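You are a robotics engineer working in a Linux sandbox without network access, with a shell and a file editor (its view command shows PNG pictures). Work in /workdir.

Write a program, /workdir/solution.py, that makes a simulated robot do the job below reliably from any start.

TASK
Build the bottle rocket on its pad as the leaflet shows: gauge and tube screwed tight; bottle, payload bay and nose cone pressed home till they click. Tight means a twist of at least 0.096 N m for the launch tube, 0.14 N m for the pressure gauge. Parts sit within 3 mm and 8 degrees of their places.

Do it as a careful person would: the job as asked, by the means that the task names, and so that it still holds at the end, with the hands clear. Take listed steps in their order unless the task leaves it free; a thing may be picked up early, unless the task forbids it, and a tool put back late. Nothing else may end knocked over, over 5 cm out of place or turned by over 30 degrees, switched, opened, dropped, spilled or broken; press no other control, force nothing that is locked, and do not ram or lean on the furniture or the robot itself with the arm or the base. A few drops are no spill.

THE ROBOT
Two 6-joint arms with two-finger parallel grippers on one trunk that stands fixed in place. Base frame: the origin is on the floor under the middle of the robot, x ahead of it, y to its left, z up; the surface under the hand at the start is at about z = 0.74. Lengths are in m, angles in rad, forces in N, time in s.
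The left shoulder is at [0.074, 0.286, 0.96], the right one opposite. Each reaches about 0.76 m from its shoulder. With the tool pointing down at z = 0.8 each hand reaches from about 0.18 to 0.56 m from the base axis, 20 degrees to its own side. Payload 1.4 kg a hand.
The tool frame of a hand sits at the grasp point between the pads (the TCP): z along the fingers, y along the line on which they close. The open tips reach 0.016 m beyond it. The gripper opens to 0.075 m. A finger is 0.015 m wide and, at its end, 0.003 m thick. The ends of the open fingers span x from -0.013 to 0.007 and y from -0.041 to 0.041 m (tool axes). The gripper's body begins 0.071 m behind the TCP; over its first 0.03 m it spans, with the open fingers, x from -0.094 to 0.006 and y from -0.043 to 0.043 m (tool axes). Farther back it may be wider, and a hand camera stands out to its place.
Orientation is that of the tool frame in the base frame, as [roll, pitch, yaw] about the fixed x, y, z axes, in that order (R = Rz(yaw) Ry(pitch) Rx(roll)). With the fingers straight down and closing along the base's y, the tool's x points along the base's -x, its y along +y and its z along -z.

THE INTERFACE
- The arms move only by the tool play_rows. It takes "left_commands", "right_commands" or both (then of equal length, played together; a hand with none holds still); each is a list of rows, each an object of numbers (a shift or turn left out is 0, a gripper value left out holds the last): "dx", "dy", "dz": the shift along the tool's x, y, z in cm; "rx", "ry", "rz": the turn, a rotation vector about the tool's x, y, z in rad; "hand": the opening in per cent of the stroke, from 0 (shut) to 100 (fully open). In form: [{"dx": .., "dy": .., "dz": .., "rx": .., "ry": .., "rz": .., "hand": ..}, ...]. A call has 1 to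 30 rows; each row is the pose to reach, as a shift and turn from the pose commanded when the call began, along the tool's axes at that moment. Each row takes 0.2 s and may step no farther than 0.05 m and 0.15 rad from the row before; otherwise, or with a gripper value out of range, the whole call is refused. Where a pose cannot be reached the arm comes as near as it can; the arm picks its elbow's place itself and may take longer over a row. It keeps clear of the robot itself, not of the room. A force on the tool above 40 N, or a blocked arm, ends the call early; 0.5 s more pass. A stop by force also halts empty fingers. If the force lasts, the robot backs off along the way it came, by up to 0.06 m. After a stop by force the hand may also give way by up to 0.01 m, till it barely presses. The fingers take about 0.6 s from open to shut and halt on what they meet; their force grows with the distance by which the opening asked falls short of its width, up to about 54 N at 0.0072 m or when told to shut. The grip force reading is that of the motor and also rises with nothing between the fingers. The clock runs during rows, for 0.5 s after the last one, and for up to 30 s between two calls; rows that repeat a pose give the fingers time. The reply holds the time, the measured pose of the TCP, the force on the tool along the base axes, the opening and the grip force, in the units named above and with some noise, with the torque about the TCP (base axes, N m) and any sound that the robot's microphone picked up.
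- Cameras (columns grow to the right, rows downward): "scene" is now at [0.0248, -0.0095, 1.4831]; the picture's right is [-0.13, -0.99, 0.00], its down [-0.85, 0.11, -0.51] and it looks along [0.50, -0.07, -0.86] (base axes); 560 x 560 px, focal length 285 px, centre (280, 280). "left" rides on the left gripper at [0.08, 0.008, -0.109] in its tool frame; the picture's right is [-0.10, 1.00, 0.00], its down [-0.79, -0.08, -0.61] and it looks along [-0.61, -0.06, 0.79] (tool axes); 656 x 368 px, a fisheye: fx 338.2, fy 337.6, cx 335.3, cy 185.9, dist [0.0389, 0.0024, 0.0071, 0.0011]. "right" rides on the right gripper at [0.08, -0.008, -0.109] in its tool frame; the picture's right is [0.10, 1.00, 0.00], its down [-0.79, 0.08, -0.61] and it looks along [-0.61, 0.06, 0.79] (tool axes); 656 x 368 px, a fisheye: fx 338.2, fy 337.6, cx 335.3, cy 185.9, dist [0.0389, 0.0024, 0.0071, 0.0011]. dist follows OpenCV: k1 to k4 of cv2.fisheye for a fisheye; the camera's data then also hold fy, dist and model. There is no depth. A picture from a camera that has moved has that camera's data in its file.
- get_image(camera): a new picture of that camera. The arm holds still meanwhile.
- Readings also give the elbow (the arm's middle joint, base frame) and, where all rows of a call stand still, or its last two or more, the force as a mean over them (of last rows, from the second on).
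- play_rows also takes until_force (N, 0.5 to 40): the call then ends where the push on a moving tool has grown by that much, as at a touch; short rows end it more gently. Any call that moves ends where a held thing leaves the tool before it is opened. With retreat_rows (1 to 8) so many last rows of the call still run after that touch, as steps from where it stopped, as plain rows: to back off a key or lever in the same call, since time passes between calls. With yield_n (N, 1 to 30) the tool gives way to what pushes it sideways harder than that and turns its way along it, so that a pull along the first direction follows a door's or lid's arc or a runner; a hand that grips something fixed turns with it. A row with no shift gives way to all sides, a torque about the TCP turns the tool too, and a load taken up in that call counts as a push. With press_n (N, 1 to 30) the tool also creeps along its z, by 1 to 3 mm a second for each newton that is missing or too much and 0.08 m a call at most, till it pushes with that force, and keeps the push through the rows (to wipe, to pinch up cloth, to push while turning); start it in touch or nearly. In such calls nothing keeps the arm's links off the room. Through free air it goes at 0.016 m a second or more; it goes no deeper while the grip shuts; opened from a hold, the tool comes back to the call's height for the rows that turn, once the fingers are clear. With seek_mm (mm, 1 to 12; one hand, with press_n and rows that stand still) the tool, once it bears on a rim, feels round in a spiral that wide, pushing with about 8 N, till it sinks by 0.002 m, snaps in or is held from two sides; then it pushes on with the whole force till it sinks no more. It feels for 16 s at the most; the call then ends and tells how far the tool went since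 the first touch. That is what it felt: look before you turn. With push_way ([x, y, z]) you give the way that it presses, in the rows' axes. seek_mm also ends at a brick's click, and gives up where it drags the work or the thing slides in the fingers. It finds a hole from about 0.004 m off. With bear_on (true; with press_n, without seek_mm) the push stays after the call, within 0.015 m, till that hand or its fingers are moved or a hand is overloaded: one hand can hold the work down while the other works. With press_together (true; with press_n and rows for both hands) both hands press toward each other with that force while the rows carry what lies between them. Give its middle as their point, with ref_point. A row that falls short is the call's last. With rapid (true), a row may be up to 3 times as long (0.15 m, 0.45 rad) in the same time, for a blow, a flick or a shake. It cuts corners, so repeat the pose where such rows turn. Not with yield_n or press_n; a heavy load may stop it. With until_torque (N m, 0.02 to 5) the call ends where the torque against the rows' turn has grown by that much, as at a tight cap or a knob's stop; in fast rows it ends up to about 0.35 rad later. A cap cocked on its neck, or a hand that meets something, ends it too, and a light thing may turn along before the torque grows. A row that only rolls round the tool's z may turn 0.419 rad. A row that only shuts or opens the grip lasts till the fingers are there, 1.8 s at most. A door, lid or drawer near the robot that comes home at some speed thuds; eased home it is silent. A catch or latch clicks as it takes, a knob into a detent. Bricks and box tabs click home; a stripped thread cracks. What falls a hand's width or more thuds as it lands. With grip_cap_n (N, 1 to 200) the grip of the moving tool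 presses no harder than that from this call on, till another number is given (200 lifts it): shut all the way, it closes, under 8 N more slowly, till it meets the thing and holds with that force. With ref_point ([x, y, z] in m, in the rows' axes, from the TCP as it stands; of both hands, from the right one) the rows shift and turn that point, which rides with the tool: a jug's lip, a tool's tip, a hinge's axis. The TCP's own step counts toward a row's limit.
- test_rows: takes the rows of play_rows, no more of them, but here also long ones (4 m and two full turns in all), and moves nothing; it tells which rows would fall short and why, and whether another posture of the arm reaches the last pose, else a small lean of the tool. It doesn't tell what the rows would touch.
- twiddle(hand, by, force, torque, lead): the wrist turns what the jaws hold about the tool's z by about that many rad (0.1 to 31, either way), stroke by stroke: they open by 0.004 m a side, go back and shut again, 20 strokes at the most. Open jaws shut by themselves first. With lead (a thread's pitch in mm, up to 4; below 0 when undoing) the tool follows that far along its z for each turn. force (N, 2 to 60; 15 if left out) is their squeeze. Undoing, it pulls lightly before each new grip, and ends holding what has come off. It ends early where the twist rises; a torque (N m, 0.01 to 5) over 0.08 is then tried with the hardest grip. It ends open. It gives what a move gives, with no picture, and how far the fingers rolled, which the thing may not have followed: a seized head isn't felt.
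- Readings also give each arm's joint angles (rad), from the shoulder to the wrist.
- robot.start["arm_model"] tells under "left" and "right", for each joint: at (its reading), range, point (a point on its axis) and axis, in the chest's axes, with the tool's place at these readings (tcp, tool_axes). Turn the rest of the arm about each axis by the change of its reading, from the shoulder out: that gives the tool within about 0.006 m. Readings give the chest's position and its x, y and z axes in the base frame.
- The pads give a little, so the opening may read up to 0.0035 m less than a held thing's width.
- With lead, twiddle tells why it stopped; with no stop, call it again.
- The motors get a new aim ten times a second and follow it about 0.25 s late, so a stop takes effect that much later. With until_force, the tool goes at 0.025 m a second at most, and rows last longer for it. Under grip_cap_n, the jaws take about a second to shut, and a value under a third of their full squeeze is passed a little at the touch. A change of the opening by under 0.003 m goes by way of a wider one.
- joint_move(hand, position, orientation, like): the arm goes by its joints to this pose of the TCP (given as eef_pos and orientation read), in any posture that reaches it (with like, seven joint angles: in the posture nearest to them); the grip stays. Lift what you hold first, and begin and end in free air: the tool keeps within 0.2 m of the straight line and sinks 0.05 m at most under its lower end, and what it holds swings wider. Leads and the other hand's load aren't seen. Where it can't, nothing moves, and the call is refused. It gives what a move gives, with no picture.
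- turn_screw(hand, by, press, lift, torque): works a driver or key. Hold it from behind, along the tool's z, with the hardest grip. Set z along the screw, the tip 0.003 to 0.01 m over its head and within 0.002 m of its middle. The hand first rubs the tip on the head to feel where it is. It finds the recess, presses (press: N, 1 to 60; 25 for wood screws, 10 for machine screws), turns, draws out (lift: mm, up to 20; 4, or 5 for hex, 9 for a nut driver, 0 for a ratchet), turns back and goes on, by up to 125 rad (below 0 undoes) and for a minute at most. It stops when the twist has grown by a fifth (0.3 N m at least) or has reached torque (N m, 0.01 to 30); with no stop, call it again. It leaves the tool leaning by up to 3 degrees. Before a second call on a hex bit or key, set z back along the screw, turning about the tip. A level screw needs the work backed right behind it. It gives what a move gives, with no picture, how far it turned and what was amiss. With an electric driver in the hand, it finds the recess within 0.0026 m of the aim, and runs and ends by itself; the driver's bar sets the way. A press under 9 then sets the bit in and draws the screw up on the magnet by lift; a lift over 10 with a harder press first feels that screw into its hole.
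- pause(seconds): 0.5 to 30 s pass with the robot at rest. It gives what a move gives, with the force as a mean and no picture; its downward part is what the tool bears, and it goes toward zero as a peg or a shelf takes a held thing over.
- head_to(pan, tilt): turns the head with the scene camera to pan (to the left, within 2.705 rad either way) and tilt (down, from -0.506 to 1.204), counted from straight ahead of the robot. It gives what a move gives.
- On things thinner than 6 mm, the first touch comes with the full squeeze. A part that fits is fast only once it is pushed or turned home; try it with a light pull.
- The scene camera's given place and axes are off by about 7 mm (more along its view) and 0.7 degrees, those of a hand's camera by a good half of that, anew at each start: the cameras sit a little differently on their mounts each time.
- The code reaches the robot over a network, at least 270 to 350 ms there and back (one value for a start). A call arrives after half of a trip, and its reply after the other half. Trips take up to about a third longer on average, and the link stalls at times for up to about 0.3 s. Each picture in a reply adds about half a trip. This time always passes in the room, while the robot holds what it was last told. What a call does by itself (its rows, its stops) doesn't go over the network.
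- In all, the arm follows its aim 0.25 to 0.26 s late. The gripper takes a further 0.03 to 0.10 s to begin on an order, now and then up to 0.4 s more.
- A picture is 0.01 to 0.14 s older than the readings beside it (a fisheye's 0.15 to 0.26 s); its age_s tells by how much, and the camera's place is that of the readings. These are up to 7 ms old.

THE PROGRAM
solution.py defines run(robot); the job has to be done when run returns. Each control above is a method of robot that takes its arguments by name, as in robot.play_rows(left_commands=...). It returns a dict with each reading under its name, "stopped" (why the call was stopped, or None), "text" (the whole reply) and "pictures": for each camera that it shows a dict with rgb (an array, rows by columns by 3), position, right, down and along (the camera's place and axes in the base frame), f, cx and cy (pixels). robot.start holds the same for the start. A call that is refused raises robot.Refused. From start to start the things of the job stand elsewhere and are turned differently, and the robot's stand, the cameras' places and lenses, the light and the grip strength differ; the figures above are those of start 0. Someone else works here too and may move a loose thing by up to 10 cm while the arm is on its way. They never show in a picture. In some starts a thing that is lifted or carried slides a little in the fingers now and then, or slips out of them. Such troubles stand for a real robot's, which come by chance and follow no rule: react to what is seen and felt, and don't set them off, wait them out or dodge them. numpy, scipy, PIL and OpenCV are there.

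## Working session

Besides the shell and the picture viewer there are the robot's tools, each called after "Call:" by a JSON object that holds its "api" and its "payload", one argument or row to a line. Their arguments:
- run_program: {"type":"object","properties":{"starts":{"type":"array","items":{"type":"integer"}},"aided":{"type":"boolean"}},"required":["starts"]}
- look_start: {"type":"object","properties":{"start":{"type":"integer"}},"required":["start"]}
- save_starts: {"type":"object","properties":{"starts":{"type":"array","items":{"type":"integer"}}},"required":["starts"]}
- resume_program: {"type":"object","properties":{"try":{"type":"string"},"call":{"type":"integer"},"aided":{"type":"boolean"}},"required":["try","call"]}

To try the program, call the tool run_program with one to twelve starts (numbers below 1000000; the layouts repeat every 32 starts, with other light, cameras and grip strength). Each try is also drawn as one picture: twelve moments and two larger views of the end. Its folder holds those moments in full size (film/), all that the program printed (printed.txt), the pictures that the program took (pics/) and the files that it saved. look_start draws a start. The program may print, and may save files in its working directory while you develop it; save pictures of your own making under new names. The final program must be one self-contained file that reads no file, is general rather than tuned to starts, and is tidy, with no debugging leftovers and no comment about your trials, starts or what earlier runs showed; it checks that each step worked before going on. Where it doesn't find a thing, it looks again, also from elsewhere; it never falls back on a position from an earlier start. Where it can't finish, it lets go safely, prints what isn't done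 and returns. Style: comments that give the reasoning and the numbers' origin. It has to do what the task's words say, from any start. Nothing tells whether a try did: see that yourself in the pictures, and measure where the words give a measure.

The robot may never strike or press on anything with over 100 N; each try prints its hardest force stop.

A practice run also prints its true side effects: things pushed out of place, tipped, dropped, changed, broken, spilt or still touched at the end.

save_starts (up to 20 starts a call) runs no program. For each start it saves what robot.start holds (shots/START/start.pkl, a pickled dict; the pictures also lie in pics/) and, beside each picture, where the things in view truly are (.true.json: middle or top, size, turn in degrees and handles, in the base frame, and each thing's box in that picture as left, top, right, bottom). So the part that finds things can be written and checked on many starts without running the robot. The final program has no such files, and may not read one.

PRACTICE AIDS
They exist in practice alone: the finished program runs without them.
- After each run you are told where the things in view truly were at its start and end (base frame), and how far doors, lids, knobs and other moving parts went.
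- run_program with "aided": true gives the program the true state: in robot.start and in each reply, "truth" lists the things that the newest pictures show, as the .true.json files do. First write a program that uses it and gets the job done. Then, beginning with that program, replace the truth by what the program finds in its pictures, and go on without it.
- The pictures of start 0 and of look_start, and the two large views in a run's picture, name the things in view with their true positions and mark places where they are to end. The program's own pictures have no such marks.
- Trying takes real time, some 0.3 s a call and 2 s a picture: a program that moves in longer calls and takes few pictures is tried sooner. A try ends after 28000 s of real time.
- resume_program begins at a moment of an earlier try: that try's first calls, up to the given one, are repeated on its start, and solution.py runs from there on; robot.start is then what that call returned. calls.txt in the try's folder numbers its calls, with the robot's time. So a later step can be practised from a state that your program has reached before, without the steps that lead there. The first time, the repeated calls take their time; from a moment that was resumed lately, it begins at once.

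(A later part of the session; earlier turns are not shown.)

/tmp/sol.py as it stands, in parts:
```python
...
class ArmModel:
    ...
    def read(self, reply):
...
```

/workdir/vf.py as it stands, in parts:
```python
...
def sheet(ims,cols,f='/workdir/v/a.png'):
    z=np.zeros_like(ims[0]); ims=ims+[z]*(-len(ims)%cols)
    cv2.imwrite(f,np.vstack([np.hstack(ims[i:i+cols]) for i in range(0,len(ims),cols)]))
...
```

Call:
{"api": "run_program", "payload": {
  "starts": [4002,4007,4009,4010,4011,4012,4013,4015,4016,4017,4020,4024]
}}

```text
start 4002: the program ran to its end; ended at 1299 s after 778 calls; force stops 0; side effects: none; picture: runs/066_start4002/film.png
truly, at the start (base frame, m): launch pad middle [0.405, 0.109, 0.761], turned -86.0 degrees; neck seal middle [0.453, 0.283, 0.744], turned -124.0 degrees; release collar middle [0.585, 0.324, 0.763], turned 147.0 degrees; fin can middle [0.264, 0.22, 0.771], turned -78.0 degrees; rocket fin middle [0.282, -0.104, 0.778], turned -88.0 degrees; rocket fin middle [0.324, -0.102, 0.778], turned -88.0 degrees; rocket fin middle [0.366, -0.101, 0.778], turned -88.0 degrees; rocket fin middle [0.408, -0.099, 0.778], turned -88.0 degrees; ballast weight middle [0.493, -0.09, 0.749], turned 115.0 degrees; rolled parachute middle [0.512, -0.229, 0.757], turned -77.0 degrees; launch tube middle [0.418, 0.372, 0.793], turned -95.0 degrees; rocket bottle middle [0.325, 0.468, 0.809], turned -31.0 degrees; payload bay middle [0.269, 0.057, 0.756], turned -164.0 degrees; nose cone middle [0.579, 0.016, 0.786], turned -24.0 degrees; pressure gauge middle [0.546, 0.117, 0.754], turned 59.0 degrees; fin holder middle [0.345, -0.099, 0.747], turned -88.0 degrees
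truly, at the end (base frame, m): launch pad middle [0.404, 0.11, 0.761], turned -86.0 degrees; release collar middle [0.402, 0.148, 0.785], turned 128.0 degrees; fin can middle [0.402, 0.147, 0.831], turned 92.0 degrees; rocket fin middle [0.46, 0.15, 0.844], turned 2.0 degrees; rocket fin middle [0.404, 0.089, 0.844], turned -88.0 degrees; rocket fin middle [0.399, 0.205, 0.844], turned 92.0 degrees; rocket fin middle [0.344, 0.145, 0.844], turned -178.0 degrees; launch tube middle [0.401, 0.147, 0.814], turned -96.0 degrees; rocket bottle middle [0.402, 0.147, 0.86], turned -71.0 degrees; payload bay middle [0.402, 0.147, 0.924], turned -129.0 degrees; nose cone middle [0.402, 0.147, 0.979], turned -6.0 degrees; pressure gauge middle [0.374, 0.035, 0.776], turned 81.0 degrees; bottle holder middle [0.422, 0.421, 0.751], turned -96.0 degrees
Setback: the bay is not well between the fingers.
The rocket is built.

start 4007: the program ran to its end; ended at 1385 s after 839 calls; force stops 0; side effects: none; picture: runs/066_start4007/film.png
truly, at the start (base frame, m): launch pad middle [0.45, 0.038, 0.761], turned -90.0 degrees; neck seal middle [0.693, 0.126, 0.744], turned -123.0 degrees; release collar middle [0.449, 0.249, 0.763], turned 94.0 degrees; fin can middle [0.318, 0.314, 0.771], turned -30.0 degrees; rocket fin middle [0.35, -0.186, 0.778], turned -73.0 degrees; rocket fin middle [0.39, -0.174, 0.778], turned -73.0 degrees; rocket fin middle [0.43, -0.161, 0.778], turned -73.0 degrees; rocket fin middle [0.47, -0.149, 0.778], turned -73.0 degrees; ballast weight middle [0.317, -0.054, 0.749], turned 156.0 degrees; rolled parachute middle [0.585, 0.068, 0.757], turned 61.0 degrees; launch tube middle [0.595, 0.202, 0.793], turned -89.0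 degrees; rocket bottle middle [0.556, 0.476, 0.809], turned 88.0 degrees; payload bay middle [0.488, -0.286, 0.756], turned 72.0 degrees; nose cone middle [0.331, -0.349, 0.786], turned -164.0 degrees; pressure gauge middle [0.324, 0.181, 0.754], turned 63.0 degrees; fin holder middle [0.409, -0.165, 0.747], turned -73.0 degrees
truly, at the end (base frame, m): launch pad middle [0.449, 0.038, 0.761], turned -90.0 degrees; release collar middle [0.449, 0.075, 0.785], turned 68.0 degrees; fin can middle [0.45, 0.075, 0.831], turned -180.0 degrees; rocket fin middle [0.508, 0.075, 0.844], turned 0.0 degrees; rocket fin middle [0.449, 0.133, 0.844], turned 90.0 degrees; rocket fin middle [0.45, 0.017, 0.844], turned -90.0 degrees; rocket fin middle [0.392, 0.076, 0.844], turned -180.0 degrees; launch tube middle [0.449, 0.076, 0.814], turned -70.0 degrees; rocket bottle middle [0.45, 0.075, 0.86], turned 41.0 degrees; payload bay middle [0.45, 0.075, 0.924], turned 124.0 degrees; nose cone middle [0.45, 0.075, 0.979], turned -42.0 degrees; pressure gauge middle [0.414, -0.034, 0.776], turned 126.0 degrees
The rocket is built.

start 4009: the program ran to its end; ended at 1668 s after 1070 calls; force stops 0; side effects: none; picture: runs/066_start4009/film.png
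truly, at the start (base frame, m): launch pad middle [0.563, 0.011, 0.761], turned 11.0 degrees; neck seal middle [0.383, 0.072, 0.744], turned -26.0 degrees; release collar middle [0.518, 0.206, 0.763], turned 52.0 degrees; fin can middle [0.41, 0.257, 0.771], turned -174.0 degrees; rocket fin middle [0.379, -0.229, 0.778], turned -101.0 degrees; rocket fin middle [0.42, -0.238, 0.778], turned -101.0 degrees; rocket fin middle [0.461, -0.246, 0.778], turned -101.0 degrees; rocket fin middle [0.503, -0.254, 0.778], turned -101.0 degrees; ballast weight middle [0.572, -0.404, 0.749], turned -3.0 degrees; rolled parachute middle [0.573, -0.272, 0.757], turned -68.0 degrees; launch tube middle [0.656, 0.234, 0.793], turned -112.0 degrees; rocket bottle middle [0.509, 0.347, 0.809], turned -3.0 degrees; payload bay middle [0.485, -0.386, 0.756], turned 160.0 degrees; nose cone middle [0.581, -0.19, 0.786], turned 89.0 degrees; pressure gauge middle [0.42, 0.15, 0.754], turned -94.0 degrees; fin holder middle [0.441, -0.239, 0.747], turned -101.0 degrees
truly, at the end (base frame, m): launch pad middle [0.563, 0.011, 0.761], turned 11.0 degrees; release collar middle [0.526, 0.003, 0.785], turned 32.0 degrees; fin can middle [0.527, 0.004, 0.831], turned 100.0 degrees; rocket fin middle [0.516, 0.061, 0.844], turned 100.0 degrees; rocket fin middle [0.584, 0.014, 0.844], turned 10.0 degrees; rocket fin middle [0.537, -0.053, 0.844], turned -80.0 degrees; rocket fin middle [0.47, -0.007, 0.844], turned -170.0 degrees; launch tube middle [0.526, 0.003, 0.814], turned -99.0 degrees; rocket bottle middle [0.527, 0.004, 0.86], turned -37.0 degrees; payload bay middle [0.527, 0.004, 0.924], turned -157.0 degrees; nose cone middle [0.527, 0.004, 0.979], turned 108.0 degrees; pressure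 gauge middle [0.641, -0.01, 0.776], turned -105.0 degrees
Setback: the seal is no longer between the fingers.
Setback: the ballast has moved.
The rocket is built.

start 4010: the program ran to its end; ended at 1343 s after 814 calls; force stops 0; side effects: none; picture: runs/066_start4010/film.png
truly, at the start (base frame, m): launch pad middle [0.321, 0.035, 0.761], turned 177.0 degrees; neck seal middle [0.327, 0.207, 0.744], turned -159.0 degrees; release collar middle [0.543, 0.138, 0.763], turned -1.0 degrees; fin can middle [0.288, 0.317, 0.771], turned 149.0 degrees; rocket fin middle [0.306, -0.181, 0.778], turned -69.0 degrees; rocket fin middle [0.345, -0.166, 0.778], turned -69.0 degrees; rocket fin middle [0.385, -0.152, 0.778], turned -69.0 degrees; rocket fin middle [0.424, -0.137, 0.778], turned -69.0 degrees; ballast weight middle [0.317, -0.385, 0.749], turned 111.0 degrees; rolled parachute middle [0.322, -0.293, 0.757], turned 165.0 degrees; launch tube middle [0.498, 0.306, 0.793], turned -95.0 degrees; rocket bottle middle [0.424, 0.175, 0.809], turned 134.0 degrees; payload bay middle [0.535, 0.025, 0.756], turned -171.0 degrees; nose cone middle [0.535, -0.118, 0.786], turned 145.0 degrees; pressure gauge middle [0.41, 0.288, 0.754], turned 101.0 degrees; fin holder middle [0.364, -0.157, 0.747], turned -69.0 degrees
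truly, at the end (base frame, m): launch pad middle [0.321, 0.035, 0.761], turned 177.0 degrees; release collar middle [0.36, 0.033, 0.785], turned 18.0 degrees; fin can middle [0.36, 0.033, 0.831], turned 177.0 degrees; rocket fin middle [0.362, 0.091, 0.844], turned 87.0 degrees; rocket fin middle [0.418, 0.03, 0.844], turned -3.0 degrees; rocket fin middle [0.302, 0.035, 0.844], turned 177.0 degrees; rocket fin middle [0.357, -0.025, 0.844], turned -93.0 degrees; launch tube middle [0.359, 0.033, 0.814], turned -92.0 degrees; rocket bottle middle [0.36, 0.033, 0.86], turned 109.0 degrees; payload bay middle [0.36, 0.033, 0.924], turned 175.0 degrees; nose cone middle [0.36, 0.033, 0.979], turned 170.0 degrees; pressure gauge middle [0.251, 0.073, 0.776], turned 123.0 degrees
Setback: the gauge has moved.
Setback: the seal is no longer between the fingers.
The rocket is built.

start 4011: the program ran to its end; ended at 1577 s after 966 calls; force stops 0; side effects: none; picture: runs/066_start4011/film.png
truly, at the start (base frame, m): launch pad middle [0.473, 0.004, 0.761], turned -34.0 degrees; neck seal middle [0.399, 0.216, 0.744], turned -139.0 degrees; release collar middle [0.57, 0.407, 0.763], turned -49.0 degrees; fin can middle [0.412, 0.414, 0.771], turned 104.0 degrees; rocket fin middle [0.488, -0.195, 0.778], turned -114.0 degrees; rocket fin middle [0.526, -0.212, 0.778], turned -114.0 degrees; rocket fin middle [0.564, -0.229, 0.778], turned -114.0 degrees; rocket fin middle [0.603, -0.246, 0.778], turned -114.0 degrees; ballast weight middle [0.707, -0.101, 0.749], turned 168.0 degrees; rolled parachute middle [0.39, -0.297, 0.757], turned -173.0 degrees; launch tube middle [0.648, 0.184, 0.793], turned -90.0 degrees; rocket bottle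 middle [0.509, 0.197, 0.809], turned -156.0 degrees; payload bay middle [0.698, -0.005, 0.756], turned 104.0 degrees; nose cone middle [0.698, -0.401, 0.786], turned 25.0 degrees; pressure gauge middle [0.556, 0.321, 0.754], turned -107.0 degrees; bottle holder middle [0.648, 0.234, 0.751], turned -90.0 degrees
truly, at the end (base frame, m): launch pad middle [0.472, 0.004, 0.761], turned -34.0 degrees; release collar middle [0.441, 0.025, 0.785], turned -85.0 degrees; fin can middle [0.441, 0.025, 0.831], turned -126.0 degrees; rocket fin middle [0.476, 0.072, 0.844], turned 54.0 degrees; rocket fin middle [0.394, 0.059, 0.844], turned 144.0 degrees; rocket fin middle [0.488, -0.009, 0.844], turned -36.0 degrees; rocket fin middle [0.407, -0.022, 0.844], turned -126.0 degrees; launch tube middle [0.441, 0.025, 0.814], turned -34.0 degrees; rocket bottle middle [0.441, 0.025, 0.86], turned 175.0 degrees; payload bay middle [0.441, 0.025, 0.924], turned 87.0 degrees; nose cone middle [0.441, 0.025, 0.979], turned 75.0 degrees; pressure gauge middle [0.513, -0.066, 0.776], turned -108.0 degrees
Setback: the bay is not well between the fingers.
Setback: the bay is not well between the fingers.
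The rocket is built.

start 4012: the program ran to its end; ended at 1665 s after 985 calls; force stops 0; side effects: none; picture: runs/066_start4012/film.png
truly, at the start (base frame, m): launch pad middle [0.35, 0.087, 0.761], turned -90.0 degrees; neck seal middle [0.228, 0.058, 0.744], turned -54.0 degrees; release collar middle [0.275, 0.282, 0.763], turned 8.0 degrees; fin can middle [0.452, 0.478, 0.771], turned 1.0 degrees; rocket fin middle [0.252, -0.102, 0.778], turned -90.0 degrees; rocket fin middle [0.294, -0.102, 0.778], turned -90.0 degrees; rocket fin middle [0.336, -0.102, 0.778], turned -90.0 degrees; rocket fin middle [0.378, -0.102, 0.778], turned -90.0 degrees; ballast weight middle [0.468, -0.146, 0.749], turned -136.0 degrees; rolled parachute middle [0.28, -0.203, 0.757], turned -144.0 degrees; launch tube middle [0.431, 0.27, 0.793], turned -96.0 degrees; rocket bottle middle [0.485, 0.129, 0.809], turned -59.0 degrees; payload bay middle [0.35, -0.333, 0.756], turned 101.0 degrees; nose cone middle [0.479, 0.003, 0.786], turned -63.0 degrees; pressure gauge middle [0.528, 0.326, 0.754], turned 101.0 degrees; fin holder middle [0.315, -0.1, 0.747], turned -90.0 degrees
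truly, at the end (base frame, m): launch pad middle [0.35, 0.088, 0.761], turned -90.0 degrees; release collar middle [0.35, 0.125, 0.785], turned -2.0 degrees; fin can middle [0.351, 0.125, 0.831], turned -2.0 degrees; rocket fin middle [0.409, 0.124, 0.844], turned -2.0 degrees; rocket fin middle [0.348, 0.067, 0.844], turned -92.0 degrees; rocket fin middle [0.352, 0.183, 0.844], turned 88.0 degrees; rocket fin middle [0.293, 0.128, 0.844], turned 178.0 degrees; launch tube middle [0.35, 0.125, 0.814], turned -80.0 degrees; rocket bottle middle [0.351, 0.125, 0.86], turned -66.0 degrees; payload bay middle [0.351, 0.125, 0.924], turned 110.0 degrees; nose cone middle [0.351, 0.125, 0.979], turned -94.0 degrees; pressure gauge middle [0.315, 0.015, 0.776], turned 93.0 degrees; bottle holder middle [0.436, 0.32, 0.751], turned -97.0 degrees
Setback: the seal is no longer between the fingers.
Setback: the seal is no longer between the fingers.
Setback: the can has moved.
The rocket is built.

start 4013: the program ran to its end; ended at 1289 s after 794 calls; force stops 0; side effects: none; picture: runs/066_start4013/film.png
truly, at the start (base frame, m): launch pad middle [0.427, -0.102, 0.761], turned -84.0 degrees; neck seal middle [0.345, 0.108, 0.744], turned -78.0 degrees; release collar middle [0.594, -0.079, 0.763], turned -160.0 degrees; fin can middle [0.425, 0.195, 0.771], turned -73.0 degrees; rocket fin middle [0.377, -0.302, 0.778], turned -86.0 degrees; rocket fin middle [0.419, -0.299, 0.778], turned -86.0 degrees; rocket fin middle [0.461, -0.296, 0.778], turned -86.0 degrees; rocket fin middle [0.502, -0.294, 0.778], turned -86.0 degrees; ballast weight middle [0.619, -0.492, 0.749], turned -24.0 degrees; rolled parachute middle [0.573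, -0.274, 0.757], turned 31.0 degrees; launch tube middle [0.578, 0.027, 0.793], turned -82.0 degrees; rocket bottle middle [0.439, 0.085, 0.809], turned -142.0 degrees; payload bay middle [0.615, -0.402, 0.756], turned -113.0 degrees; nose cone middle [0.399, -0.467, 0.786], turned -24.0 degrees; pressure gauge middle [0.284, -0.208, 0.754], turned 96.0 degrees; fin holder middle [0.439, -0.295, 0.747], turned -86.0 degrees
truly, at the end (base frame, m): launch pad middle [0.427, -0.102, 0.761], turned -85.0 degrees; release collar middle [0.424, -0.065, 0.785], turned -152.0 degrees; fin can middle [0.424, -0.065, 0.831], turned -84.0 degrees; rocket fin middle [0.43, -0.123, 0.844], turned -84.0 degrees; rocket fin middle [0.366, -0.07, 0.844], turned -174.0 degrees; rocket fin middle [0.482, -0.059, 0.844], turned 6.0 degrees; rocket fin middle [0.418, -0.007, 0.844], turned 96.0 degrees; launch tube middle [0.423, -0.065, 0.814], turned -45.0 degrees; rocket bottle middle [0.424, -0.065, 0.86], turned -151.0 degrees; payload bay middle [0.424, -0.065, 0.924], turned -72.0 degrees; nose cone middle [0.424, -0.065, 0.979], turned 39.0 degrees; pressure gauge middle [0.399, -0.178, 0.776], turned 134.0 degrees; fin holder middle [0.437, -0.295, 0.747], turned -86.0 degrees
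The rocket is built.

start 4015: the program ran to its end; ended at 1409 s after 875 calls; force stops 0; side effects: none; picture: runs/066_start4015/film.png
truly, at the start (base frame, m): launch pad middle [0.485, -0.114, 0.761], turned -92.0 degrees; neck seal middle [0.638, -0.129, 0.744], turned -2.0 degrees; release collar middle [0.447, 0.1, 0.763], turned -106.0 degrees; fin can middle [0.449, 0.211, 0.771], turned -143.0 degrees; rocket fin middle [0.356, -0.313, 0.778], turned -87.0 degrees; rocket fin middle [0.398, -0.311, 0.778], turned -87.0 degrees; rocket fin middle [0.44, -0.309, 0.778], turned -87.0 degrees; rocket fin middle [0.482, -0.307, 0.778], turned -87.0 degrees; ballast weight middle [0.352, -0.162, 0.749], turned -138.0 degrees; rolled parachute middle [0.649, -0.247, 0.757], turned 174.0 degrees; launch tube middle [0.71, 0.076, 0.793], turned -109.0 degrees; rocket bottle middle [0.718, 0.308, 0.809], turned 174.0 degrees; payload bay middle [0.646, -0.331, 0.756], turned 30.0 degrees; nose cone middle [0.497, -0.412, 0.786], turned -126.0 degrees; pressure gauge middle [0.552, 0.111, 0.754], turned -176.0 degrees; fin holder middle [0.419, -0.308, 0.747], turned -87.0 degrees
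truly, at the end (base frame, m): launch pad middle [0.485, -0.114, 0.761], turned -92.0 degrees; release collar middle [0.487, -0.077, 0.785], turned -120.0 degrees; fin can middle [0.487, -0.077, 0.831], turned -2.0 degrees; rocket fin middle [0.489, -0.019, 0.844], turned 88.0 degrees; rocket fin middle [0.545, -0.079, 0.844], turned -2.0 degrees; rocket fin middle [0.486, -0.135, 0.844], turned -92.0 degrees; rocket fin middle [0.429, -0.075, 0.844], turned 178.0 degrees; launch tube middle [0.486, -0.077, 0.814], turned -102.0 degrees; rocket bottle middle [0.487, -0.077, 0.86], turned 136.0 degrees; payload bay middle [0.487, -0.077, 0.924], turned 57.0 degrees; nose cone middle [0.487, -0.077, 0.979], turned -79.0 degrees; pressure gauge middle [0.447, -0.185, 0.776], turned 167.0 degrees; fin holder middle [0.418, -0.308, 0.747], turned -88.0 degrees
Setback: the seal is no longer between the fingers.
Setback: the right arm was stopped: stopped in row 4 (right hand): the held thing left the tool; the commanded pose is now the measured one.
The rocket is built.

start 4016: the program ran to its end; ended at 1391 s after 867 calls; force stops 0; side effects: none; picture: runs/066_start4016/film.png
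truly, at the start (base frame, m): launch pad middle [0.391, 0.042, 0.761], turned 38.0 degrees; neck seal middle [0.413, 0.376, 0.744], turned -14.0 degrees; release collar middle [0.285, 0.233, 0.763], turned -84.0 degrees; fin can middle [0.309, 0.469, 0.771], turned 115.0 degrees; rocket fin middle [0.41, -0.168, 0.778], turned -100.0 degrees; rocket fin middle [0.452, -0.175, 0.778], turned -100.0 degrees; rocket fin middle [0.493, -0.183, 0.778], turned -100.0 degrees; rocket fin middle [0.534, -0.19, 0.778], turned -100.0 degrees; ballast weight middle [0.358, -0.383, 0.749], turned -175.0 degrees; rolled parachute middle [0.244, -0.126, 0.757], turned -8.0 degrees; launch tube middle [0.589, 0.172, 0.793], turned -85.0 degrees; rocket bottle middle [0.481, 0.268, 0.809], turned 65.0 degrees; payload bay middle [0.63, 0.074, 0.756], turned -61.0 degrees; nose cone middle [0.249, -0.196, 0.786], turned 82.0 degrees; pressure gauge middle [0.253, 0.313, 0.754], turned -38.0 degrees; fin holder middle [0.473, -0.176, 0.747], turned -100.0 degrees
truly, at the end (base frame, m): launch pad middle [0.391, 0.042, 0.761], turned 38.0 degrees; release collar middle [0.362, 0.018, 0.785], turned -95.0 degrees; fin can middle [0.362, 0.018, 0.831], turned -141.0 degrees; rocket fin middle [0.407, 0.055, 0.844], turned 39.0 degrees; rocket fin middle [0.325, 0.064, 0.844], turned 129.0 degrees; rocket fin middle [0.398, -0.026, 0.844], turned -51.0 degrees; rocket fin middle [0.317, -0.018, 0.844], turned -141.0 degrees; launch tube middle [0.361, 0.019, 0.814], turned -82.0 degrees; rocket bottle middle [0.362, 0.018, 0.86], turned 29.0 degrees; payload bay middle [0.362, 0.018, 0.924], turned -91.0 degrees; nose cone middle [0.362, 0.018, 0.979], turned 120.0 degrees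; pressure gauge middle [0.469, 0.059, 0.776], turned -50.0 degrees
Setback: the right arm was stopped: out of reach.
Setback: the ballast does not sit in its place.
The rocket is built.

start 4017: the program ran to its end; ended at 1593 s after 743 calls; force stops 0; side effects: br seal on the floor; picture: runs/066_start4017/film.png
truly, at the start (base frame, m): launch pad middle [0.455, -0.037, 0.761], turned 174.0 degrees; neck seal middle [0.717, -0.012, 0.744], turned -165.0 degrees; release collar middle [0.381, 0.212, 0.763], turned -141.0 degrees; fin can middle [0.453, 0.361, 0.771], turned 79.0 degrees; rocket fin middle [0.454, -0.248, 0.778], turned -80.0 degrees; rocket fin middle [0.495, -0.241, 0.778], turned -80.0 degrees; rocket fin middle [0.537, -0.234, 0.778], turned -80.0 degrees; rocket fin middle [0.578, -0.227, 0.778], turned -80.0 degrees; ballast weight middle [0.581, -0.44, 0.749], turned -59.0 degrees; rolled parachute middle [0.58, -0.348, 0.757], turned -106.0 degrees; launch tube middle [0.648, 0.246, 0.793], turned -109.0 degrees; rocket bottle middle [0.731, 0.089, 0.809], turned 93.0 degrees; payload bay middle [0.671, -0.092, 0.756], turned 94.0 degrees; nose cone middle [0.409, -0.418, 0.786], turned -54.0 degrees; pressure gauge middle [0.504, 0.174, 0.754], turned -33.0 degrees; fin holder middle [0.515, -0.235, 0.747], turned -80.0 degrees
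truly, at the end (base frame, m): launch pad middle [0.455, -0.037, 0.761], turned 173.0 degrees; release collar middle [0.381, 0.212, 0.763], turned -141.0 degrees; fin can middle [0.453, 0.361, 0.771], turned 79.0 degrees; rocket fin middle [0.454, -0.248, 0.778], turned -80.0 degrees; rocket fin middle [0.495, -0.241, 0.778], turned -80.0 degrees; rocket fin middle [0.537, -0.234, 0.778], turned -80.0 degrees; rocket fin middle [0.578, -0.227, 0.778], turned -80.0 degrees; ballast weight middle [0.581, -0.44, 0.749], turned -59.0 degrees; rolled parachute middle [0.58, -0.348, 0.757], turned -106.0 degrees; launch tube middle [0.492, -0.041, 0.814], turned -97.0 degrees; rocket bottle middle [0.564, 0.325, 0.81], turned 164.0 degrees; payload bay middle [0.671, -0.092, 0.756], turned 94.0 degrees; nose cone middle [0.409, -0.418, 0.786], turned -54.0 degrees; pressure gauge middle [0.387, 0.007, 0.776], turned -22.0 degrees
Setback: no way to bring the seal to its place.
Setback: no way to bring the seal to its place.
Setback: the seal is no longer between the fingers.
Setback: the seal is not to be seen.
Setback: the seal is not to be seen.
Setback: the seal is not to be seen.
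Setback: the seal is not to be seen.
Setback: the seal is not to be seen.
Setback: the seal is not to be seen.
Setback: the seal is not to be seen.
Setback: the seal is not to be seen.
Setback: the seal is not to be seen.
Setback: the seal is not to be seen.
Setback: the seal is not to be seen.
Given up, because the seal is not to be seen. Not fitted: can, collar, nose, bay, chute, seal, ballast, bottle, fin, fin, fin, fin.

start 4020: the program ran to its end; ended at 1656 s after 984 calls; force stops 0; side effects: none; picture: runs/066_start4020/film.png
truly, at the start (base frame, m): launch pad middle [0.505, -0.065, 0.761], turned -93.0 degrees; neck seal middle [0.664, 0.3, 0.744], turned -107.0 degrees; release collar middle [0.373, 0.084, 0.763], turned 5.0 degrees; fin can middle [0.409, 0.263, 0.771], turned -1.0 degrees; rocket fin middle [0.411, -0.259, 0.778], turned -88.0 degrees; rocket fin middle [0.453, -0.258, 0.778], turned -88.0 degrees; rocket fin middle [0.495, -0.257, 0.778], turned -88.0 degrees; rocket fin middle [0.537, -0.256, 0.778], turned -88.0 degrees; ballast weight middle [0.495, -0.351, 0.749], turned -16.0 degrees; rolled parachute middle [0.414, -0.449, 0.757], turned 32.0 degrees; launch tube middle [0.53, 0.206, 0.793], turned -87.0 degrees; rocket bottle middle [0.676, 0.034, 0.809], turned -92.0 degrees; payload bay middle [0.653, -0.046, 0.756], turned 166.0 degrees; nose cone middle [0.638, -0.423, 0.786], turned -149.0 degrees; pressure gauge middle [0.349, -0.018, 0.754], turned 2.0 degrees; fin holder middle [0.474, -0.255, 0.747], turned -88.0 degrees
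truly, at the end (base frame, m): launch pad middle [0.505, -0.064, 0.761], turned -93.0 degrees; release collar middle [0.507, -0.027, 0.785], turned -10.0 degrees; fin can middle [0.507, -0.026, 0.831], turned 178.0 degrees; rocket fin middle [0.565, -0.025, 0.844], turned 5.0 degrees; rocket fin middle [0.509, 0.032, 0.844], turned 88.0 degrees; rocket fin middle [0.505, -0.084, 0.844], turned -92.0 degrees; rocket fin middle [0.449, -0.024, 0.844], turned 178.0 degrees; launch tube middle [0.507, -0.027, 0.814], turned -83.0 degrees; rocket bottle middle [0.507, -0.026, 0.86], turned -108.0 degrees; payload bay middle [0.507, -0.026, 0.924], turned 150.0 degrees; nose cone middle [0.507, -0.026, 0.979], turned -101.0 degrees; pressure gauge middle [0.465, -0.135, 0.776], turned 23.0 degrees
Setback: the left arm was stopped: stopped in row 1 (left hand): the held thing left the tool; the commanded pose is now the measured one.
Setback: the can has moved.
Setback: the bay is not where it was.
Setback: the bay is not where it was.
The rocket is built.

start 4024: the program ran to its end; ended at 1554 s after 935 calls; force stops 0; side effects: none; picture: runs/066_start4024/film.png
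truly, at the start (base frame, m): launch pad middle [0.326, 0.043, 0.761], turned -90.0 degrees; neck seal middle [0.521, 0.049, 0.744], turned -57.0 degrees; release collar middle [0.187, -0.003, 0.763], turned 34.0 degrees; fin can middle [0.376, 0.3, 0.771], turned -82.0 degrees; rocket fin middle [0.286, -0.184, 0.778], turned -89.0 degrees; rocket fin middle [0.328, -0.183, 0.778], turned -89.0 degrees; rocket fin middle [0.37, -0.182, 0.778], turned -89.0 degrees; rocket fin middle [0.412, -0.181, 0.778], turned -89.0 degrees; ballast weight middle [0.2, -0.182, 0.749], turned -58.0 degrees; rolled parachute middle [0.448, -0.26, 0.757], turned 69.0 degrees; launch tube middle [0.498, 0.206, 0.793], turned -114.0 degrees; rocket bottle middle [0.382, 0.401, 0.809], turned -126.0 degrees; payload bay middle [0.516, -0.166, 0.756], turned -168.0 degrees; nose cone middle [0.31, -0.405, 0.786], turned 169.0 degrees; pressure gauge middle [0.478, -0.037, 0.754], turned 169.0 degrees; fin holder middle [0.349, -0.18, 0.747], turned -89.0 degrees
truly, at the end (base frame, m): launch pad middle [0.325, 0.044, 0.761], turned -91.0 degrees; release collar middle [0.326, 0.082, 0.785], turned 70.0 degrees; fin can middle [0.326, 0.082, 0.831], turned 1.0 degrees; rocket fin middle [0.325, 0.14, 0.844], turned 91.0 degrees; rocket fin middle [0.384, 0.083, 0.844], turned 1.0 degrees; rocket fin middle [0.268, 0.081, 0.844], turned -179.0 degrees; rocket fin middle [0.326, 0.024, 0.844], turned -89.0 degrees; launch tube middle [0.325, 0.081, 0.814], turned -101.0 degrees; rocket bottle middle [0.326, 0.082, 0.86], turned 180.0 degrees; payload bay middle [0.326, 0.082, 0.924], turned -125.0 degrees; nose cone middle [0.326, 0.082, 0.979], turned 174.0 degrees; pressure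 gauge middle [0.289, -0.028, 0.776], turned -165.0 degrees
Setback: the gauge has moved.
Setback: the seal is no longer between the fingers.
Setback: the right arm was stopped: stopped in row 1 (right hand): the held thing left the tool; the commanded pose is now the measured one.
The rocket is built.
```

```bash
cd /workdir; export OMP_NUM_THREADS=1 OPENBLAS_NUM_THREADS=1; cat vf.py; echo ------; cat vf2.py; echo ------; cat vf3.py; echo -----; cat vf4.py; cmp solution.py old/final_066.py
```

```text
import sys,glob,json,re,os,numpy as np,cv2
AX={3009:(.319,.015),3011:(.512,-.029),3012:(.409,.091),3013:(.456,.076),3014:(.416,-.116),3016:(.41,-.059),3017:(.525,.002),3022:(.511,-.055),3026:(.406,.046),3027:(.372,.07),3028:(.506,-.027),3030:(.487,.089),2037:(.442,.007),2038:(.487,.089),2039:(.529,.079),2040:(.326,.081),2041:(.448,.089),2042:(.496,.106),2043:(.368,-.077),2044:(.359,-.04),2045:(.44,-.064),2046:(.5,-.025),2047:(.556,.022),2048:(.423,-.039)}
def frames(s):
    d=glob.glob(f'/workdir/runs/*_start{s}')[-1]; out=[]
    for f in glob.glob(d+'/pics/*.json'):
        m=re.match(r'(\d+)_(left|right)\.json',os.path.basename(f))
        if m: out.append((int(m[1]),m[2],f[:-5]+'.png',json.load(open(f))))
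    return sorted(out,key=lambda t:t[0])
def proj(c,X):
    v=np.array([c['right'],c['down'],c['along']])@(np.array(X)-c['position']); r=np.hypot(*v[:2]); th=np.arctan2(r,v[2]); k=c['dist']
    t=th*(1+k[0]*th**2+k[1]*th**4+k[2]*th**6+k[3]*th**8)
    return np.array([c['cx']+c['f']*t*v[0]/r,c['cy']+c['fy']*t*v[1]/r]),np.linalg.norm(v)
def crop(fr,X,half=0.05,size=150):
    uv,d=proj(fr[3],X)
    if d>0.36 or not(20<uv[0]<636 and 10<uv[1]<350): return None
    h=half*338/d; M=np.array([[size/2/h,0,size/2-uv[0]*size/2/h],[0,size/2/h,size/2-uv[1]*size/2/h]])
    return cv2.warpAffine(cv2.imread(fr[2]),M,(size,size),flags=cv2.INTER_CUBIC)
def share(im,lo,hi,s=110):
    h=cv2.cvtColor(im,cv2.COLOR_BGR2HSV); return ((h[...,0]>=lo)&(h[...,0]<=hi)&(h[...,1]>s)&(h[...,2]>70)).mean()
def label(im,t):
    im=im.copy(); cv2.putText(im,t,(2,12),0,0.42,(0,0,0),3); cv2.putText(im,t,(2,12),0,0.42,(255,255,255),1); return im
def sheet(ims,cols,f='/workdir/v/a.png'):
    z=np.zeros_like(ims[0]); ims=ims+[z]*(-len(ims)%cols)
    cv2.imwrite(f,np.vstack([np.hstack(ims[i:i+cols]) for i in range(0,len(ims),cols)]))
if __name__=='__main__':
    ims=[]
    for s,xy in AX.items():
        F=frames(s); C=[(f,crop(f,(*xy,0.79))) for f in F]; C=[(f,c) for f,c in C if c is not None]
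        y=[share(c,19,32,150) for f,c in C]
        i=next(i for i in range(len(C)) if C[i][0][0]>200 and min(y[i:i+3])>0.03)
        ims+=[label(c,f'{s} {f[0]}{f[1][0]}') for f,c in C[i-5:i-1]]
    sheet(ims,8)
------
from vf import *
ims=[]
for s,xy in AX.items():
    F=frames(s); C=[(f,crop(f,(*xy,0.79))) for f in F]; C=[(f,c) for f,c in C if c is not None]
    y=np.array([share(c,19,32,130) for f,c in C])
    i=next(i for i in range(len(C)) if C[i][0][0]>250 and y[i]>0.1 and (y[i:i+6]>0.1).sum()>=4)
    ims+=[label(c,f'{s} {f[0]}{f[1][0]}') for f,c in C[i-4:i]]
sheet(ims,8)
------
from vf import *
import sys
ims=[]
for s,xy in AX.items():
    F=frames(s); F=[f for f in F if f[0]>F[-1][0]-150]
    C=[(f,crop(f,(*xy,0.95),0.055)) for f in F]; C=[(f,c) for f,c in C if c is not None]
    o=np.array([share(c[40:110,40:110],7,19,150) for f,c in C]); r=np.array([max(share(c[40:110,40:110],0,4,140),share(c[40:110,40:110],174,180,140)) for f,c in C])
    j=max(i for i in range(len(C)) if o[i]>0.1 and r[i]<0.1)
    i=j
    while o[max(i-3,0):i].max()>0.08: i-=1
    ims+=[label(c,f'{s} {f[0]}{f[1][0]}') for f,c in C[i-2:i]+C[j-1:j+1]]
sheet(ims,8)
-----
from vf import *
ims=[]
for a in sys.argv[2:]:
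    s,ns=a.split(':'); F={f[0]:f for f in frames(int(s))}
    ims+=[label(cv2.resize(cv2.imread(F[int(n)][2]),(410,230),interpolation=cv2.INTER_AREA),f'{s} {n}{F[int(n)][1][0]}') for n in ns.split(',')]
sheet(ims,int(sys.argv[1]))
```

View /workdir/runs/066_start4017/film.png

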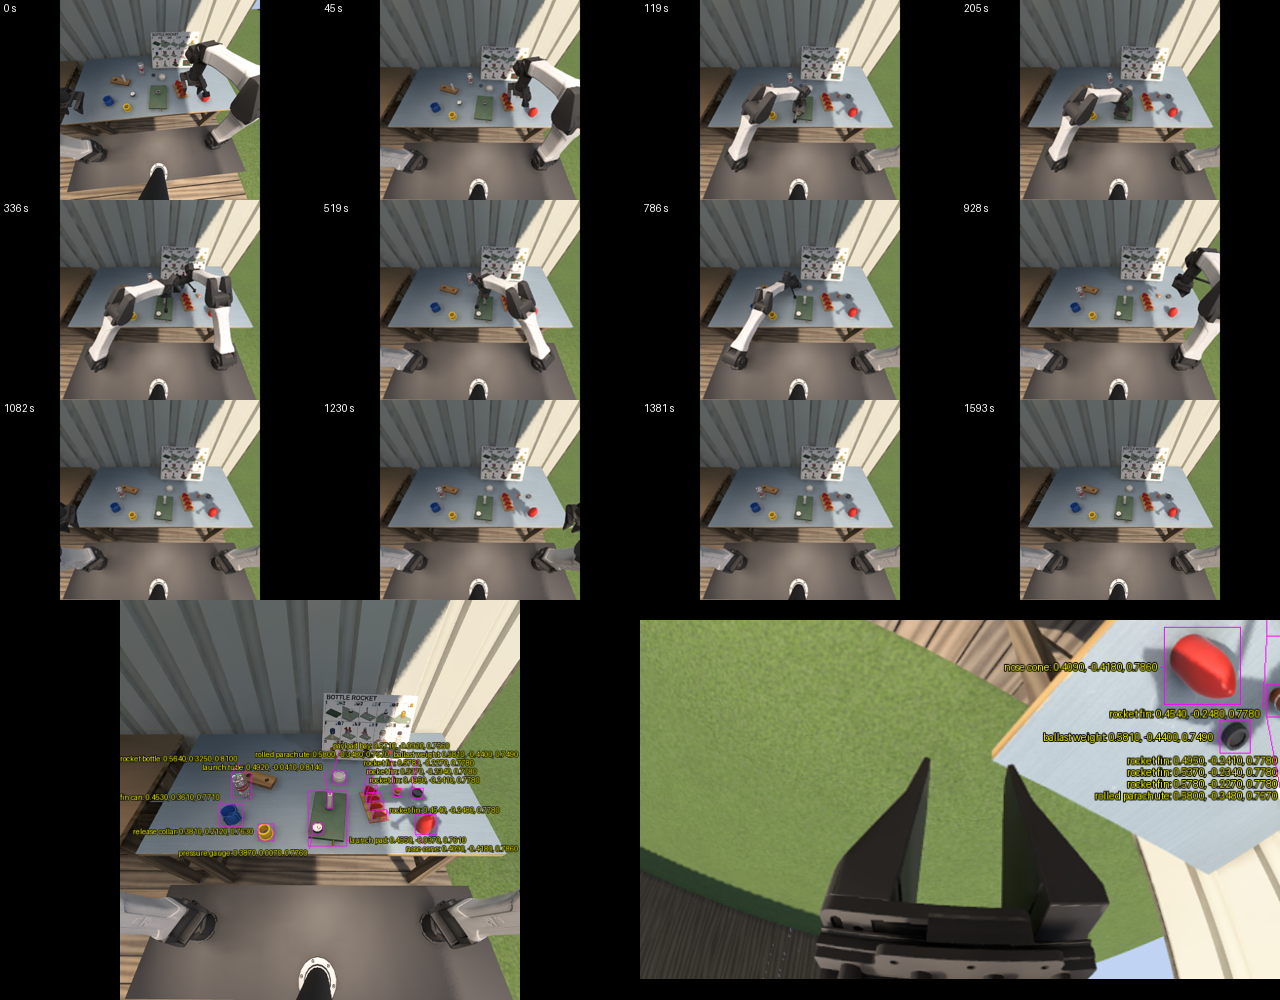

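```bash
cd /workdir; export OMP_NUM_THREADS=1 OPENBLAS_NUM_THREADS=1
python3 - <<'E'
import re
s=open('vf.py').read()
s=re.sub(r'AX=\{.*\}','AX={4002:(.401,.147),4007:(.449,.076),4009:(.526,.003),4010:(.359,.033),4011:(.441,.025),4012:(.35,.125),4013:(.423,-.065),4015:(.486,-.077),4016:(.361,.019),4020:(.507,-.027),4024:(.325,.081)}',s,1)
open('vf.py','w').write(s)
for f,o in(('vf2.py','seal'),('vf3.py','bay')):
    t=open(f).read().replace("sheet(ims,8)",f"sheet(ims,8,'/workdir/v/{o}66.png')")
    open('x_'+f,'w').write(t)
E
(timeout 60 python3 x_vf2.py & timeout 60 python3 x_vf3.py & wait); ls -la v/seal66.png v/bay66.png
```

```text
-rw-r--r-- 1 agent agent 1573473 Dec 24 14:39 v/bay66.png
-rw-r--r-- 1 agent agent 1201092 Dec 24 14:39 v/seal66.png
<stdin>:3: DeprecationWarning: 'count' is passed as positional argument
```

View /workdir/v/seal66.png

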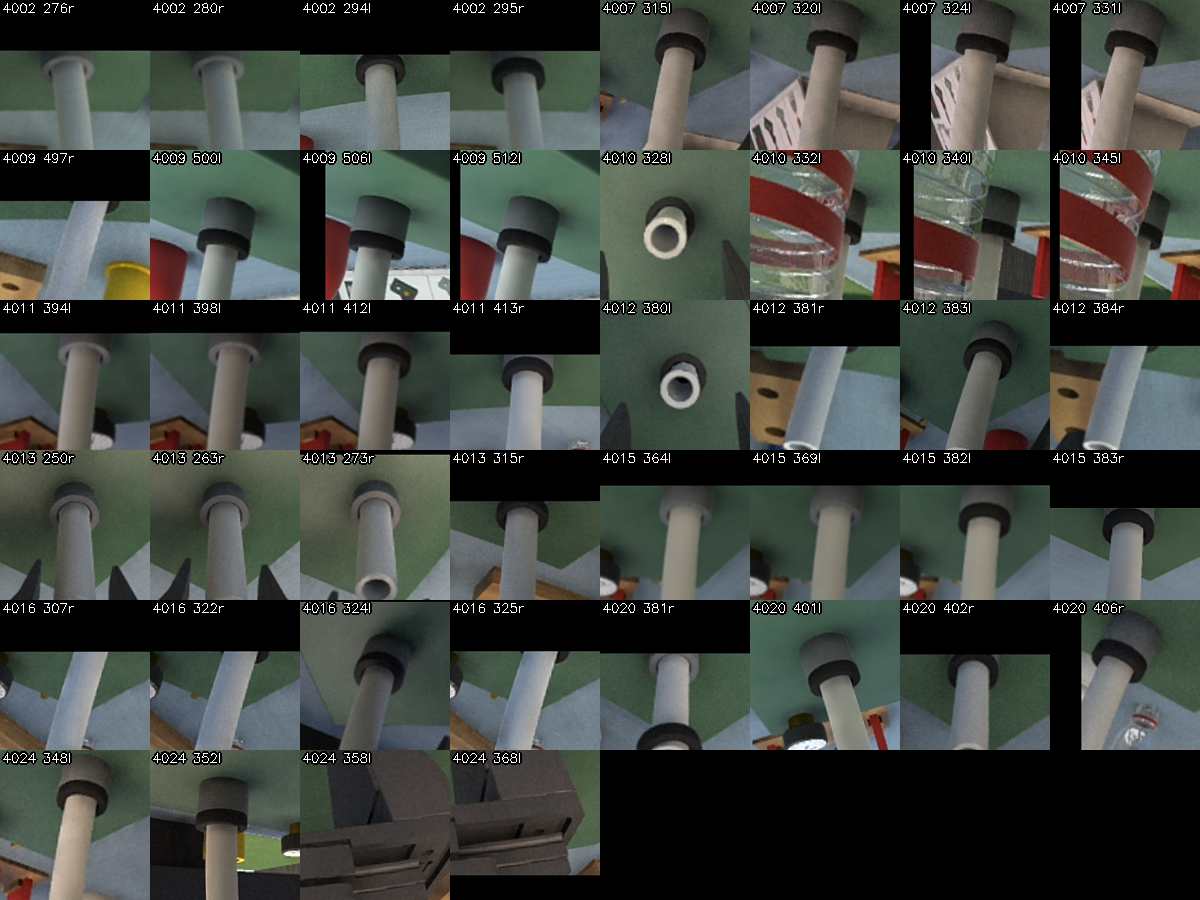

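View /workdir/v/bay66.png

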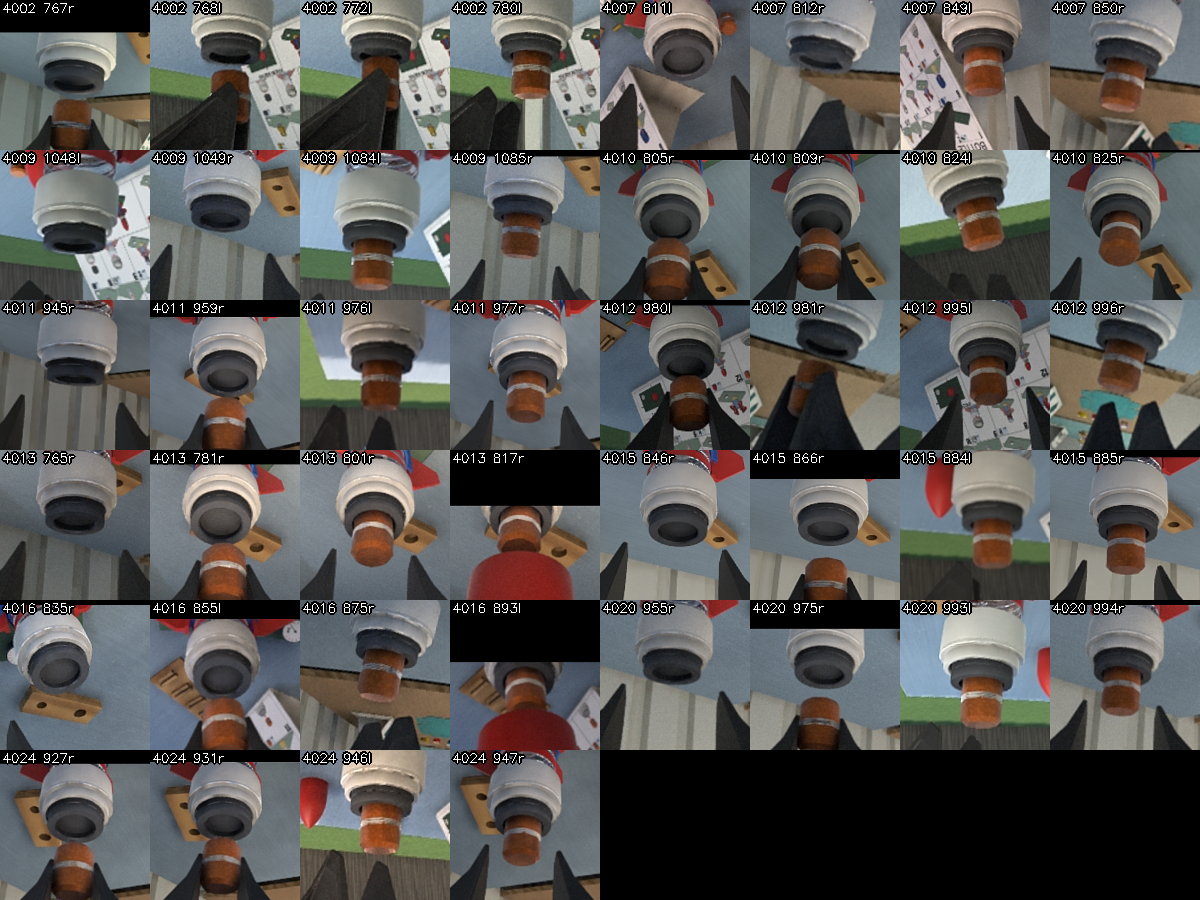

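```bash
cd /workdir; export OMP_NUM_THREADS=1 OPENBLAS_NUM_THREADS=1
for s in 4015 4020 4024; do echo == $s; grep -n -i "left the tool" runs/066_start$s/calls.txt | cut -c1-220; done; head -c 500 runs/066_start4015/calls.txt; echo; ls runs/066_start4015; ls runs/066_start4015/pics | sed -n '1,6p'
python3 - <<'E'
import numpy as np
D={4002:((.402,.147),92,[(.46,.15,2),(.404,.089,-88),(.399,.205,92),(.344,.145,-178)],-86),
4007:((.45,.075),-180,[(.508,.075,0),(.449,.133,90),(.45,.017,-90),(.392,.076,-180)],-90),
4009:((.527,.004),100,[(.516,.061,100),(.584,.014,10),(.537,-.053,-80),(.47,-.007,-170)],11),
4010:((.36,.033),177,[(.362,.091,87),(.418,.03,-3),(.302,.035,177),(.357,-.025,-93)],177),
4011:((.441,.025),-126,[(.476,.072,54),(.394,.059,144),(.488,-.009,-36),(.407,-.022,-126)],-34),
4012:((.351,.125),-2,[(.409,.124,-2),(.348,.067,-92),(.352,.183,88),(.293,.128,178)],-90),
4013:((.424,-.065),-84,[(.43,-.123,-84),(.366,-.07,-174),(.482,-.059,6),(.418,-.007,96)],-85),
4015:((.487,-.077),-2,[(.489,-.019,88),(.545,-.079,-2),(.486,-.135,-92),(.429,-.075,178)],-92),
4016:((.362,.018),-141,[(.407,.055,39),(.325,.064,129),(.398,-.026,-51),(.317,-.018,-141)],38),
4020:((.507,-.026),178,[(.565,-.025,5),(.509,.032,88),(.505,-.084,-92),(.449,-.024,178)],-93),
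4024:((.326,.082),1,[(.325,.14,91),(.384,.083,1),(.268,.081,-179),(.326,.024,-89)],-91)}
for s,(c,a,F,p) in D.items():
    o=[]
    for x,y,t in F:
        k=a+90*round((t-a)/90); e=np.array(c)+.058*np.array([np.cos(np.radians(k)),np.sin(np.radians(k))])
        o.append((round(1000*np.hypot(x-e[0],y-e[1]),1),t-k))
    print(s,[(float(u),v) for u,v in o],'can vs pad',(a-p+45)%90-45)
E
cmp solution.py old/final_066.py && echo same; grep -n -i -E "start ?[0-9]{2,}|debug|trial run|open\(|imwrite|truth" solution.py | head
```

```text
== 4015
== 4020
== 4024
1 1.3 s head_to
2 5.0 s play_rows
3 7.6 s play_rows
4 7.9 s get_image
5 11.4 s play_rows
6 11.7 s get_image
7 15.7 s play_rows
8 16.0 s get_image
9 18.9 s play_rows
10 19.2 s get_image
11 22.5 s play_rows
12 22.8 s get_image
13 25.0 s play_rows
14 25.3 s get_image
15 27.5 s play_rows
16 27.8 s get_image
17 31.1 s play_rows
18 33.3 s play_rows
19 33.6 s get_image
20 37.0 s play_rows
21 37.3 s get_image
22 40.1 s play_rows
23 40.5 s get_image
24 43.2 s play_rows
25 43.5 s get_image
26 45.7 s play_
calls.txt
film
film.png
pics
printed.txt
solution.py
000_left.json
000_left.png
000_right.json
000_right.png
000_scene.json
000_scene.png
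4002 [(1.0, 0), (0.0, 0), (1.0, 0), (0.0, 0)] can vs pad -2
4007 [(0.0, 0), (1.0, 0), (0.0, 0), (1.0, 0)] can vs pad 0
4009 [(0.9, 0), (0.1, 0), (0.1, 0), (0.9, 0)] can vs pad -1
4010 [(1.0, 0), (0.1, 0), (1.0, 0), (0.1, 0)] can vs pad 0
4011 [(0.9, 0), (0.1, 0), (0.1, 0), (0.1, 0)] can vs pad -2
4012 [(1.0, 0), (1.0, 0), (1.0, 0), (1.0, 0)] can vs pad -2
4013 [(0.3, 0), (1.1, 0), (0.3, 0), (0.3, 0)] can vs pad 1
4015 [(0.0, 0), (0.0, 0), (1.0, 0), (0.0, 0)] can vs pad 0
4016 [(0.5, 0), (1.1, 0), (1.2, 0), (0.5, 0)] can vs pad 1
4020 [(3.0, 7), (0.0, 0), (0.0, 0), (0.0, 0)] can vs pad 1
4024 [(0.0, 0), (0.0, 0), (0.0, 0), (1.0, 0)] can vs pad 2
same
1637:    """The poses given to these methods are where the tool is to be in truth."""
```

```bash
cd /workdir; grep -n -i -E "twiddle|until_torque|click|TIGHT" solution.py | cut -c1-170 | head -30; cmp solution.py runs/066_start4024/solution.py && echo "identical to the tried program"
```

```text
12:* Each step is checked: a grip by the fingers' opening, a thread by its twist, a snap by its click,
2141:LEG_COST, HANDOVER_COST = 2.5, 1.5      # a cost of 1 is a joint or a gap that is somewhat tight
2511:            if sunk or not seat.base or self.has_clicked(seat):
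2563:        return self.click_home(seat) if fit.snaps else not fit.shove or seat.height() < fit.rests + 0.004
2566:    def has_clicked(seat):
2570:    def click_home(self, seat):
2571:        """Press a part ever harder until it has clicked and is down. Returns whether it is.
2576:            if seat.height() > 0.012 or self.has_clicked(seat) and seat.height() < 0.0015:
2579:        return seat.height() < (0.006 if self.has_clicked(seat) else 0.002)
2667:        if thing and (thing.built or thing.screwed or self.has_clicked(thing.seat)):
2711:        clicked = self.has_clicked(seat)
2713:        self.confirm(seat, clicked)
2852:        """Turn a part clockwise, stroke by stroke, until two strokes running find it tight."""
2861:        total, was_tight = 0, False
2863:            went, tight = self.stroke(seat, angle)
2866:            if tight and was_tight or total > MOST_TURNS * TURN:
2868:            was_tight = tight
2874:        if not tight and again and thing.kind == 'tube':    # its ends look alike, so it may be in upside down
2876:        if not tight:
2877:            raise Trouble(f'the {thing.kind} does not get tight')
2881:        """Turn a held part by up to angle. Returns how far it went, and whether it is tight."""
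2884:        free = arm.follow(self.arc(arm, start, axis, angle, -angle / TURN * PITCH), 0.012, until_torque=0.15)
identical to the tried program
```

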